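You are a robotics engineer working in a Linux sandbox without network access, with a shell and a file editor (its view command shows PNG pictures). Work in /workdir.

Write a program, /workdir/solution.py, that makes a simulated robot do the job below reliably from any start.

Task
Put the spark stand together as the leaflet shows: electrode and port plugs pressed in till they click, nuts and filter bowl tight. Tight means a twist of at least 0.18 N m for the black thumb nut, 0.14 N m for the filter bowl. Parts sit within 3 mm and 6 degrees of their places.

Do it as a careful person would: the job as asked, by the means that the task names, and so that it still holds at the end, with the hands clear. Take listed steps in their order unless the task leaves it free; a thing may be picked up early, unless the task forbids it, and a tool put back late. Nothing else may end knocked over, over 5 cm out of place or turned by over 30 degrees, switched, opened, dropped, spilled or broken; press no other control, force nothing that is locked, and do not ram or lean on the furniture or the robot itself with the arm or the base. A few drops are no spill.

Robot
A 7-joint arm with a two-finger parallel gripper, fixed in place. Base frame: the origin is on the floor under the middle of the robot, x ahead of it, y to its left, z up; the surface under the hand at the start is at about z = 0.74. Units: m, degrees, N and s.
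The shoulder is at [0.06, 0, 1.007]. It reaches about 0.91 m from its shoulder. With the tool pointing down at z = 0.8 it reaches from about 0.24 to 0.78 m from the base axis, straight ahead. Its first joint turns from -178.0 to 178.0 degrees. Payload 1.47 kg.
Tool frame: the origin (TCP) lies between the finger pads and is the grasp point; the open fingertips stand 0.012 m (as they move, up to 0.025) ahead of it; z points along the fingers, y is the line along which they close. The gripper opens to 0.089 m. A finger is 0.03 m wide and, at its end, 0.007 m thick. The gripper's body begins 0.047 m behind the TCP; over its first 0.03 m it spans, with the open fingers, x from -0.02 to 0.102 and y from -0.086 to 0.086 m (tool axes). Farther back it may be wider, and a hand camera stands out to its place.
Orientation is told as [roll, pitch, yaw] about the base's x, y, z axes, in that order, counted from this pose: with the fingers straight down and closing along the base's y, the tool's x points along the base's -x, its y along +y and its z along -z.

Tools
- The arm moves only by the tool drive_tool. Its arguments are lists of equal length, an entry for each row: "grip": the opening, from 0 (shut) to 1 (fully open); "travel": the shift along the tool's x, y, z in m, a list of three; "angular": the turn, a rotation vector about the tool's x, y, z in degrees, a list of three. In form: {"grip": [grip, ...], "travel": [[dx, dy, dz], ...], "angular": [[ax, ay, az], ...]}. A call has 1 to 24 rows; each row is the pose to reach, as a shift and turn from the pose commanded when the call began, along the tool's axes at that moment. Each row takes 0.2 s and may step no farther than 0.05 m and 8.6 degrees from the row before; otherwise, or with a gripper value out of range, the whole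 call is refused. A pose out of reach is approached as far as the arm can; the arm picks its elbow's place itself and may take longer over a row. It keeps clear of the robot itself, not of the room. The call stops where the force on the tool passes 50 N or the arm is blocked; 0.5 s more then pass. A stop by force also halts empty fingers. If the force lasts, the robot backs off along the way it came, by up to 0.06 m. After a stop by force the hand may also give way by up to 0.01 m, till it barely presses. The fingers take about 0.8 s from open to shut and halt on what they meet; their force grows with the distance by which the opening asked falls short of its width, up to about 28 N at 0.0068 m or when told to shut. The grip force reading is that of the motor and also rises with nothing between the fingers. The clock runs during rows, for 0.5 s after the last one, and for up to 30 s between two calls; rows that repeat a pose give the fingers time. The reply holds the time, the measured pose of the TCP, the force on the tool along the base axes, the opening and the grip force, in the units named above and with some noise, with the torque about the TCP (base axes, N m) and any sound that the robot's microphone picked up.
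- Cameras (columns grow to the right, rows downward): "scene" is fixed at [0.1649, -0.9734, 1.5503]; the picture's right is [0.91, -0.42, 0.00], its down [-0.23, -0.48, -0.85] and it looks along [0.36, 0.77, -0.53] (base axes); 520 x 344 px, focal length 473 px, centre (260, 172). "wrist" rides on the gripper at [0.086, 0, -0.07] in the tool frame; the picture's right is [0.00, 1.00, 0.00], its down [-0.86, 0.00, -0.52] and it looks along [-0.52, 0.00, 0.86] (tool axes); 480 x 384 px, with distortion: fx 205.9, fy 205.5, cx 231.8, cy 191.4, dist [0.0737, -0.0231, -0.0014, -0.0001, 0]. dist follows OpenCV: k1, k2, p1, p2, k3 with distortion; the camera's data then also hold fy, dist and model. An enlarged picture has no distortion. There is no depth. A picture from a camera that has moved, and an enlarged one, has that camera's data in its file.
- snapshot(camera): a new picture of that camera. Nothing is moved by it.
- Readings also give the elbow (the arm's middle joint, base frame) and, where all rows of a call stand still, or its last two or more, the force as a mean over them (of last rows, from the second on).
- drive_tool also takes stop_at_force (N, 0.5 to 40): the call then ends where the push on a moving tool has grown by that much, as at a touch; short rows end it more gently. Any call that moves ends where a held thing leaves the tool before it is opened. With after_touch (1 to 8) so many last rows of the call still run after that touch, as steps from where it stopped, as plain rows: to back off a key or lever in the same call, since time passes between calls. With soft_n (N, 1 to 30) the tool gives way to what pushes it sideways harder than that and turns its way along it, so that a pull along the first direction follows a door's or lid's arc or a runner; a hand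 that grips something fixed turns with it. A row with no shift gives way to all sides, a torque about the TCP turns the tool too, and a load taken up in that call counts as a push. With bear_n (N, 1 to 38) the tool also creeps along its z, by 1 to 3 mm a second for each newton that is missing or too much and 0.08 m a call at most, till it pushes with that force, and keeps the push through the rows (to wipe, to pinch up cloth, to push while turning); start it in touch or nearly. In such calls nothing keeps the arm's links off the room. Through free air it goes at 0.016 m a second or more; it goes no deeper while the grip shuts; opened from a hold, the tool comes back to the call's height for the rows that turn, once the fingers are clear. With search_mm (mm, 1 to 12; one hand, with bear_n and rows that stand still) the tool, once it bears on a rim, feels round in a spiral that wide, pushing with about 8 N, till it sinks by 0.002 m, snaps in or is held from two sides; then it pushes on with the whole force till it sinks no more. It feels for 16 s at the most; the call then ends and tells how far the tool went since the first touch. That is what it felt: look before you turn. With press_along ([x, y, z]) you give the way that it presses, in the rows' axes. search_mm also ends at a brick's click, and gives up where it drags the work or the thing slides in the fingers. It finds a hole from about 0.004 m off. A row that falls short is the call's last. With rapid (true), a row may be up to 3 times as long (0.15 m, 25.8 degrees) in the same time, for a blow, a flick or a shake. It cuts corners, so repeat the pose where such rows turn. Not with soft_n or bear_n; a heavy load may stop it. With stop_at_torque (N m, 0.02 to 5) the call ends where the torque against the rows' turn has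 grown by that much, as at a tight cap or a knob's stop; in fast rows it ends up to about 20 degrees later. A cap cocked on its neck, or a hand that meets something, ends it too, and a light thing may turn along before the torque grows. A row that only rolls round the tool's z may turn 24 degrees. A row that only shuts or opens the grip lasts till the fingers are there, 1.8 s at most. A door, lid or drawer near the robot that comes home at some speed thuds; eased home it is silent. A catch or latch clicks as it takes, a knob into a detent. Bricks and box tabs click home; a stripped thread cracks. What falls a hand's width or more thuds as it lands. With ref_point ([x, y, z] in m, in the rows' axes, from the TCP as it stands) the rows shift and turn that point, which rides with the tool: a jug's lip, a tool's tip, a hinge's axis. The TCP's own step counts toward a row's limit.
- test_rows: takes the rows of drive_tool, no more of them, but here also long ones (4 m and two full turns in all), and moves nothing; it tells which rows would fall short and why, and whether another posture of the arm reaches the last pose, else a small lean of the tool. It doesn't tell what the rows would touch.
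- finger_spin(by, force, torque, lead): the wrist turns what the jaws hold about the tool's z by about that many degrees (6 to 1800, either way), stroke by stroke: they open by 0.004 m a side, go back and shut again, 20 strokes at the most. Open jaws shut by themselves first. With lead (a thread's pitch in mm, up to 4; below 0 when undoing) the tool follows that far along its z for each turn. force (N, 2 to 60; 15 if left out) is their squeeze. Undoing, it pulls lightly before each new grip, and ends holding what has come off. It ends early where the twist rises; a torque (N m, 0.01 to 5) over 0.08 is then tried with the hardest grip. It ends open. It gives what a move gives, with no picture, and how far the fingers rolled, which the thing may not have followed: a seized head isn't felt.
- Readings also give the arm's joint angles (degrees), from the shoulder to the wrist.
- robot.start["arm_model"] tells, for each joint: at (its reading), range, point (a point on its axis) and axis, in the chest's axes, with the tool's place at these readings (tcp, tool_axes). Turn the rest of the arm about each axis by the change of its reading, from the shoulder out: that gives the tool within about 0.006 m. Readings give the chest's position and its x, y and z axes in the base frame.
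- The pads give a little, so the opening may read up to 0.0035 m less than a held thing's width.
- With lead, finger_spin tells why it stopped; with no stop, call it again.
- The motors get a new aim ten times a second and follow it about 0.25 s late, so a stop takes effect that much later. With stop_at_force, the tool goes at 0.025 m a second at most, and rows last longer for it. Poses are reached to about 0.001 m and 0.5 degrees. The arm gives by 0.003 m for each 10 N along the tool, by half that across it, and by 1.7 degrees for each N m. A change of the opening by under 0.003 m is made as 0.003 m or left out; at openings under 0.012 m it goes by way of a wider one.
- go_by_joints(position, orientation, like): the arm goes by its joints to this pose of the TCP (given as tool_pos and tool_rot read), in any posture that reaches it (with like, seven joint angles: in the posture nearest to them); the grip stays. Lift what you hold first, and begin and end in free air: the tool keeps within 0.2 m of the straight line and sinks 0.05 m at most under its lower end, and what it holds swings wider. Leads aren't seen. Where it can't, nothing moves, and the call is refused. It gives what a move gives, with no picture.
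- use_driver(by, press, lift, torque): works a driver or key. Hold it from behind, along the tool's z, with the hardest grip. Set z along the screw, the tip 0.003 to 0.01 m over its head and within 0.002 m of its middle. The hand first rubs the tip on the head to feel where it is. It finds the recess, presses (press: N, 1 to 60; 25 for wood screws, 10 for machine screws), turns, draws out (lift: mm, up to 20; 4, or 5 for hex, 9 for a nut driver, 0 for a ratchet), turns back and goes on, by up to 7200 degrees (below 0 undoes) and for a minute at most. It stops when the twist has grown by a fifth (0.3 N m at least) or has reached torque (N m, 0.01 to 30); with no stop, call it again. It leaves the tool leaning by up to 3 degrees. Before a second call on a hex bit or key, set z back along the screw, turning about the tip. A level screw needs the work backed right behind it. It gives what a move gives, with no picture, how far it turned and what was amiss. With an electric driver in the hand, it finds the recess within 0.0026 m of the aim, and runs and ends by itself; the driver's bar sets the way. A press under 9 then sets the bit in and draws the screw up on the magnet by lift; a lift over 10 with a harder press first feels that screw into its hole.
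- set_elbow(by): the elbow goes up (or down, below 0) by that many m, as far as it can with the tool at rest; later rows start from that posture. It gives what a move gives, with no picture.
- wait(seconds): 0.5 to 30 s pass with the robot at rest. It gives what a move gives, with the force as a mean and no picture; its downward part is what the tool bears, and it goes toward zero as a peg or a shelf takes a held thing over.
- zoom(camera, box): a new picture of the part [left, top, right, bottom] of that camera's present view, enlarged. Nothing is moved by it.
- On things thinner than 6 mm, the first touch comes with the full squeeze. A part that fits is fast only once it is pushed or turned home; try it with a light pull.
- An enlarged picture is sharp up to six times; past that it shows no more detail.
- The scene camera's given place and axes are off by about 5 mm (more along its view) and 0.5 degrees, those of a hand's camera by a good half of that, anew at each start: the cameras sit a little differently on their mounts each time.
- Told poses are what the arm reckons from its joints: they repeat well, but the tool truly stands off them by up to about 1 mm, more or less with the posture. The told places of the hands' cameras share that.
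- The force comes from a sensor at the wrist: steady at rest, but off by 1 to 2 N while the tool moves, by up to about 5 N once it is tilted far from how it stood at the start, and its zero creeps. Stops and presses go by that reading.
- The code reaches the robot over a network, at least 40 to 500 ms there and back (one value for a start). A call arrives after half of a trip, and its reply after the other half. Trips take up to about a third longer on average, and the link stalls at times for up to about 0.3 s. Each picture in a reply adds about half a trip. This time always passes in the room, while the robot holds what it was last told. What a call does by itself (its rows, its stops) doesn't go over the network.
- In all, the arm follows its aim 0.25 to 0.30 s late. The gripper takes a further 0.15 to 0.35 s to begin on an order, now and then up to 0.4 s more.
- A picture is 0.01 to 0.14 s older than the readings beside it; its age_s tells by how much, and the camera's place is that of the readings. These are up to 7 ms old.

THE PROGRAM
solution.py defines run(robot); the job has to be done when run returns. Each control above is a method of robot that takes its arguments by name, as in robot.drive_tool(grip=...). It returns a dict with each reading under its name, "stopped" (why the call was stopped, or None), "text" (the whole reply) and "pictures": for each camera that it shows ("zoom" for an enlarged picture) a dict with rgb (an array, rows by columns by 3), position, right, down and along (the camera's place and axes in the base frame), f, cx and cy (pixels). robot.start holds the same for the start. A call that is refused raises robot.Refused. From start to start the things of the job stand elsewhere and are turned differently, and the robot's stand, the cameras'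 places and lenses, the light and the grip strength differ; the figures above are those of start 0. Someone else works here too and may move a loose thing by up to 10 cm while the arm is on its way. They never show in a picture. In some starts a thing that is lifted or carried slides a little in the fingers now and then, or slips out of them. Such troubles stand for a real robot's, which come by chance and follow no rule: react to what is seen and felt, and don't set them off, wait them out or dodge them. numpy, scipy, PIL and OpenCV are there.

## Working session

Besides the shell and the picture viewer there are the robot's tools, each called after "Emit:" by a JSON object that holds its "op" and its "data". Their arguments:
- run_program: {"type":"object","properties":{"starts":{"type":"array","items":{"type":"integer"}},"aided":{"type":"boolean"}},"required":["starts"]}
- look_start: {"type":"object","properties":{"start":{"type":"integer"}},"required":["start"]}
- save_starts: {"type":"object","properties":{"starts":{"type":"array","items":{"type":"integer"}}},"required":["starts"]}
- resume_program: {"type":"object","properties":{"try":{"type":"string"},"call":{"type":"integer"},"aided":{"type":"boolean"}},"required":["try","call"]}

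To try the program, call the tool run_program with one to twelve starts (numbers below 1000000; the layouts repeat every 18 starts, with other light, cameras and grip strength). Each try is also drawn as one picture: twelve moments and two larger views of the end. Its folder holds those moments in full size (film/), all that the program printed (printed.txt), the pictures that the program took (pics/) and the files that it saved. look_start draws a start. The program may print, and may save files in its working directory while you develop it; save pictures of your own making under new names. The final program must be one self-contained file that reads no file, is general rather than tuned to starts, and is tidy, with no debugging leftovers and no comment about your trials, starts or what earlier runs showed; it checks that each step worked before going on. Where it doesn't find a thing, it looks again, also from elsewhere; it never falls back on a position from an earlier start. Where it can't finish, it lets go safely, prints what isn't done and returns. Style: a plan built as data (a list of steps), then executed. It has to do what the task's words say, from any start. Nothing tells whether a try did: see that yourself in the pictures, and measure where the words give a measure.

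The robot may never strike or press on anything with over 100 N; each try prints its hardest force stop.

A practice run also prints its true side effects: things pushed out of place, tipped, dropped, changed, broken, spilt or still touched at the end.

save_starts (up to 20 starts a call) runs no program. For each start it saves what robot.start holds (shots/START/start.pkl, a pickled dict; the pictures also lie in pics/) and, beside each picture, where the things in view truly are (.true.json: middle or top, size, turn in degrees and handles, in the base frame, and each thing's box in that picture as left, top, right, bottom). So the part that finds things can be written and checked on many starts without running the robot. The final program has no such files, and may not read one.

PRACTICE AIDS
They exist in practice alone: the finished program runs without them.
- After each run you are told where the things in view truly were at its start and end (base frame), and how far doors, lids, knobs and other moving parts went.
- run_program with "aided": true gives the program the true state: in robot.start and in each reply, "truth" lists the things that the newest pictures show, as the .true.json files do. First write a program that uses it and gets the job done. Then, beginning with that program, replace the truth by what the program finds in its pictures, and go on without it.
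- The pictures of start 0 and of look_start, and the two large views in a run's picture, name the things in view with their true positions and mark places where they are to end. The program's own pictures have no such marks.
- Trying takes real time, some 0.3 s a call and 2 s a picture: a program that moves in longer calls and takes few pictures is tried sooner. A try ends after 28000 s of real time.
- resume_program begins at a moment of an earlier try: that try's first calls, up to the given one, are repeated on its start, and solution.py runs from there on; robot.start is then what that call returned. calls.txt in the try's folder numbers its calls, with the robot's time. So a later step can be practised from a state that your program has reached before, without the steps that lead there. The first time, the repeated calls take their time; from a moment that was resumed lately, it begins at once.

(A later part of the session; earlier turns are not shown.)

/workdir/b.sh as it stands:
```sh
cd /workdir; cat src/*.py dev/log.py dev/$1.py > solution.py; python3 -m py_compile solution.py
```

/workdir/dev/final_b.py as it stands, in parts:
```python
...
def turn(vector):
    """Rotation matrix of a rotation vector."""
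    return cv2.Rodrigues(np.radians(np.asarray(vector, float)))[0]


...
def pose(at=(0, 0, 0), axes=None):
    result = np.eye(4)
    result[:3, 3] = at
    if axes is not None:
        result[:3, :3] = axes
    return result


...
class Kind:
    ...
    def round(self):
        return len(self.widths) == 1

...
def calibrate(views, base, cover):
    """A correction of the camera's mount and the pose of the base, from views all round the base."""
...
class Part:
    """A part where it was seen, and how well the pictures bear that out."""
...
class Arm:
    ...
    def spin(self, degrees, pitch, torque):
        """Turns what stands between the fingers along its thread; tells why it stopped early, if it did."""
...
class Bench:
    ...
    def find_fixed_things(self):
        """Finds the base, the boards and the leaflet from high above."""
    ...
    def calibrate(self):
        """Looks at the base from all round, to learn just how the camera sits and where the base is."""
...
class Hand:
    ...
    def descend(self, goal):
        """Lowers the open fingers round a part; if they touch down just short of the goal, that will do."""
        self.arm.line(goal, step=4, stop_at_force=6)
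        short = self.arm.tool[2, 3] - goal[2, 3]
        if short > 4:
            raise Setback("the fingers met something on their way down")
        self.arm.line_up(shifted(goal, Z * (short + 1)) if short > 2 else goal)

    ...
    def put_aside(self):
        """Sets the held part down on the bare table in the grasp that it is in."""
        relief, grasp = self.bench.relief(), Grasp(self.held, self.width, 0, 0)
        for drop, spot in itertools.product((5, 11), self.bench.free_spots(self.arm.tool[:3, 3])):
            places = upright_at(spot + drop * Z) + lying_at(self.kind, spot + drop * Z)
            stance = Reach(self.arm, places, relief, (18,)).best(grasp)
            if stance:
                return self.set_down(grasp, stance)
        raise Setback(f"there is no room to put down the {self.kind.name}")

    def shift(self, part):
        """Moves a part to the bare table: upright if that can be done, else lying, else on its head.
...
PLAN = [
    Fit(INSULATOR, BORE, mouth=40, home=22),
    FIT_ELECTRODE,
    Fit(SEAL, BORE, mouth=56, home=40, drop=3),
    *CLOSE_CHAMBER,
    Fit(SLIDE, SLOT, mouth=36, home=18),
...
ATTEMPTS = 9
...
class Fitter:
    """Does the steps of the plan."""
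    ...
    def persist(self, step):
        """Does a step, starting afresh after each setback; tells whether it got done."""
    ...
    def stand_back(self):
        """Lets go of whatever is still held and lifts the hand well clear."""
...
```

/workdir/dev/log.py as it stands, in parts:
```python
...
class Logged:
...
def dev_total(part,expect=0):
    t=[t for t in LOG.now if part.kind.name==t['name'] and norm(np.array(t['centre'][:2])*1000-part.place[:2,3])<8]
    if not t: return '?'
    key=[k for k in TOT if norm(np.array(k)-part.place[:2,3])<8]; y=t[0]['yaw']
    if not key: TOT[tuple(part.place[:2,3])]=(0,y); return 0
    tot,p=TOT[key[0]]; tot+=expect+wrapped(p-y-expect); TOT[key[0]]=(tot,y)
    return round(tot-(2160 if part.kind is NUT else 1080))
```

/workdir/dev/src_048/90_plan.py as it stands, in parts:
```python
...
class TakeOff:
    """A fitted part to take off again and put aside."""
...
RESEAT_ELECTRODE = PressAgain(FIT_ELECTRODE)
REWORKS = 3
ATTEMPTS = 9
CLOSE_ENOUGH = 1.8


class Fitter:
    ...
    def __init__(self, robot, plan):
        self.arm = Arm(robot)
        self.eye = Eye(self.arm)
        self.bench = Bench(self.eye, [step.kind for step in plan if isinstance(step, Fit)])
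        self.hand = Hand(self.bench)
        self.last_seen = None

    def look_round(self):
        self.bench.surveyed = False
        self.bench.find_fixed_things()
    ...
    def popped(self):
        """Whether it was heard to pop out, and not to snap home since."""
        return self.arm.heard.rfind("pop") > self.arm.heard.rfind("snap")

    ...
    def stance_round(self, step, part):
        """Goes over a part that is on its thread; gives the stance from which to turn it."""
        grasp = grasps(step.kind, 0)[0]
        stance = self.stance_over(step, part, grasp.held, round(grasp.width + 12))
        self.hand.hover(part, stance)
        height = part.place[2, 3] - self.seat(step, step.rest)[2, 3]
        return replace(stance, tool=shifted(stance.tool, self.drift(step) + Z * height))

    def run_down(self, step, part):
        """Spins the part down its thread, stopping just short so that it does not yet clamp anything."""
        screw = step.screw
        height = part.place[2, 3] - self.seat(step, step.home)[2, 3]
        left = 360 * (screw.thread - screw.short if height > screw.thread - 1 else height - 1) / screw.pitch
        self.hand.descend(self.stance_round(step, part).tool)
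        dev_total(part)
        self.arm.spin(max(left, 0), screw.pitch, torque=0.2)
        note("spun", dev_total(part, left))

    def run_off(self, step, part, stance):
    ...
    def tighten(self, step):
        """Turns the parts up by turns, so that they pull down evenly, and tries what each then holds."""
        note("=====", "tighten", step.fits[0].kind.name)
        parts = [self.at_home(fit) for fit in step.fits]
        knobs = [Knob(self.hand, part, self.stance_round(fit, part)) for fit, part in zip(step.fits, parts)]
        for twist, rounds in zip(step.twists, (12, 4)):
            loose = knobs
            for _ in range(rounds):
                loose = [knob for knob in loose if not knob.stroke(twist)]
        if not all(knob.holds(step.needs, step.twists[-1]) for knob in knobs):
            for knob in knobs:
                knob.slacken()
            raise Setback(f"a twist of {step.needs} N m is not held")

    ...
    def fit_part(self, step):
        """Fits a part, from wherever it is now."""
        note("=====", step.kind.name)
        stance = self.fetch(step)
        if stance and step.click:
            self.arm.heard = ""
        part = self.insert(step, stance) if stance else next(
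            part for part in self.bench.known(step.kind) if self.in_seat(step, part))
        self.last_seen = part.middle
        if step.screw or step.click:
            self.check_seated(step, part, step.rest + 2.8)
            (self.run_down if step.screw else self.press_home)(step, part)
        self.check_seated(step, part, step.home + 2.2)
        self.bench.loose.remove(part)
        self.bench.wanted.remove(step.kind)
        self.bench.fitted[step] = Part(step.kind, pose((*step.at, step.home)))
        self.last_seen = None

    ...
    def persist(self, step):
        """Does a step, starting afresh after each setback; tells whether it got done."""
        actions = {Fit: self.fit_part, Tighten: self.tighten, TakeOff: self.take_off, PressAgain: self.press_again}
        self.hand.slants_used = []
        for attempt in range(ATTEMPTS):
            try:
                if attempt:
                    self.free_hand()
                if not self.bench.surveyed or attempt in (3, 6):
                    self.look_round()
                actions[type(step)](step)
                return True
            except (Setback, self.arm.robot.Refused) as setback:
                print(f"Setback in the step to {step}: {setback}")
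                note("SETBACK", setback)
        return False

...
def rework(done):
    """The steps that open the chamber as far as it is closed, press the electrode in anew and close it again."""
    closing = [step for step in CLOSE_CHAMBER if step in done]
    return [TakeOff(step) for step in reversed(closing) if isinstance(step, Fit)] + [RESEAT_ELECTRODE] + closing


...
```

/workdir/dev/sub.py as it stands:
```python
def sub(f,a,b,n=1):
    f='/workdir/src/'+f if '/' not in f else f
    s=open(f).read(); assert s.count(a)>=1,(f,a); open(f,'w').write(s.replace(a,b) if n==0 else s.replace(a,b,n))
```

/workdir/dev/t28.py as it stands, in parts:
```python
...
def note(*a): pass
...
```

```bash
cd /workdir; cat > dev/x14.py <<'E'
def run(robot):
    global LOG, ATTEMPTS
    if not robot.start.get('pictures',{}).get('wrist'): robot.start=dict(robot.start,pictures=robot.snapshot(camera="wrist")["pictures"])
    LOG=Logged(robot); ATTEMPTS=1
    try:
        f=Fitter(LOG,PLAN[7:8]); f.bench.base=pose((579,18,740),turn(Z*-84))
        f.bench.fitted={s:Part(s.kind,pose((*s.at,s.home))) for s in PLAN[:7]}
        f.bench.find_fixed_things(); f.bench.calibrate(); f.bench.surveyed=True
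        for t in LOG.now:
            if 'nut' in t['name']: note(t)
        print(f.persist(PLAN[7])); f.stand_back()
    except Exception: print(traceback.format_exc()[-600:]); note(traceback.format_exc())
E
sh b.sh x14
```

```text
(no output)
```

Emit:
{"op": "resume_program", "data": {"try": "048_start74", "call": 227, "aided": true}}

```text
start 74: the program ran to its end; ended at 1543 s after 538 calls; force stops 0; side effects: none; picture: runs/049_start74/film.png
truly, at the start (base frame, m): spark stand base middle [0.579, 0.018, 0.788], turned -84.0 degrees; ceramic insulator middle [0.533, 0.353, 0.767], turned 6.0 degrees; sealing ring middle [0.635, 0.225, 0.762], turned -90.0 degrees; copper chamber ring middle [0.686, 0.373, 0.759], turned 81.0 degrees; sample table plate middle [0.712, 0.27, 0.764], turned -90.0 degrees; window slide middle [0.644, -0.303, 0.771], turned -91.0 degrees; filter cartridge middle [0.542, -0.169, 0.768], turned -36.0 degrees; brass electrode middle [0.565, 0.22, 0.779], turned -90.0 degrees; black thumb nut middle [0.723, -0.204, 0.757], turned -91.0 degrees; black thumb nut middle [0.657, -0.263, 0.757], turned -175.0 degrees; filter bowl middle [0.601, -0.142, 0.767], turned 42.0 degrees; blue port plug middle [0.582, -0.222, 0.759], turned -71.0 degrees; red port plug middle [0.743, -0.157, 0.759], turned -175.0 degrees; electrode rest middle [0.565, 0.22, 0.759], turned -90.0 degrees; plug stand middle [0.569, -0.264, 0.756], turned -91.0 degrees; spark chamber board middle [0.64, 0.27, 0.75], turned -90.0 degrees
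truly, at the end (base frame, m): spark stand base middle [0.579, 0.018, 0.788], turned -84.0 degrees; ceramic insulator middle [0.584, 0.07, 0.779], turned 48.0 degrees; sealing ring middle [0.584, 0.069, 0.782], turned -39.0 degrees; copper chamber ring middle [0.584, 0.07, 0.797], turned 87.0 degrees; sample table plate middle [0.583, 0.071, 0.813], turned -82.0 degrees; window slide middle [0.644, -0.303, 0.771], turned -91.0 degrees; filter cartridge middle [0.542, -0.169, 0.768], turned -36.0 degrees; brass electrode middle [0.583, 0.07, 0.788], turned -54.0 degrees; black thumb nut middle [0.588, 0.031, 0.825], turned -45.0 degrees; black thumb nut middle [0.579, 0.11, 0.824], turned 88.0 degrees; filter bowl middle [0.601, -0.142, 0.767], turned 42.0 degrees; blue port plug middle [0.582, -0.222, 0.759], turned -71.0 degrees; red port plug middle [0.743, -0.157, 0.759], turned 179.0 degrees; electrode rest middle [0.565, 0.22, 0.759], turned -90.0 degrees; spark chamber board middle [0.64, 0.27, 0.75], turned -90.0 degrees; spark stand leaflet middle [0.892, -0.008, 0.873], turned -88.0 degrees
Setback in the step to tighten the black thumb nuts: a twist of 0.18 N m is not held
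False
```

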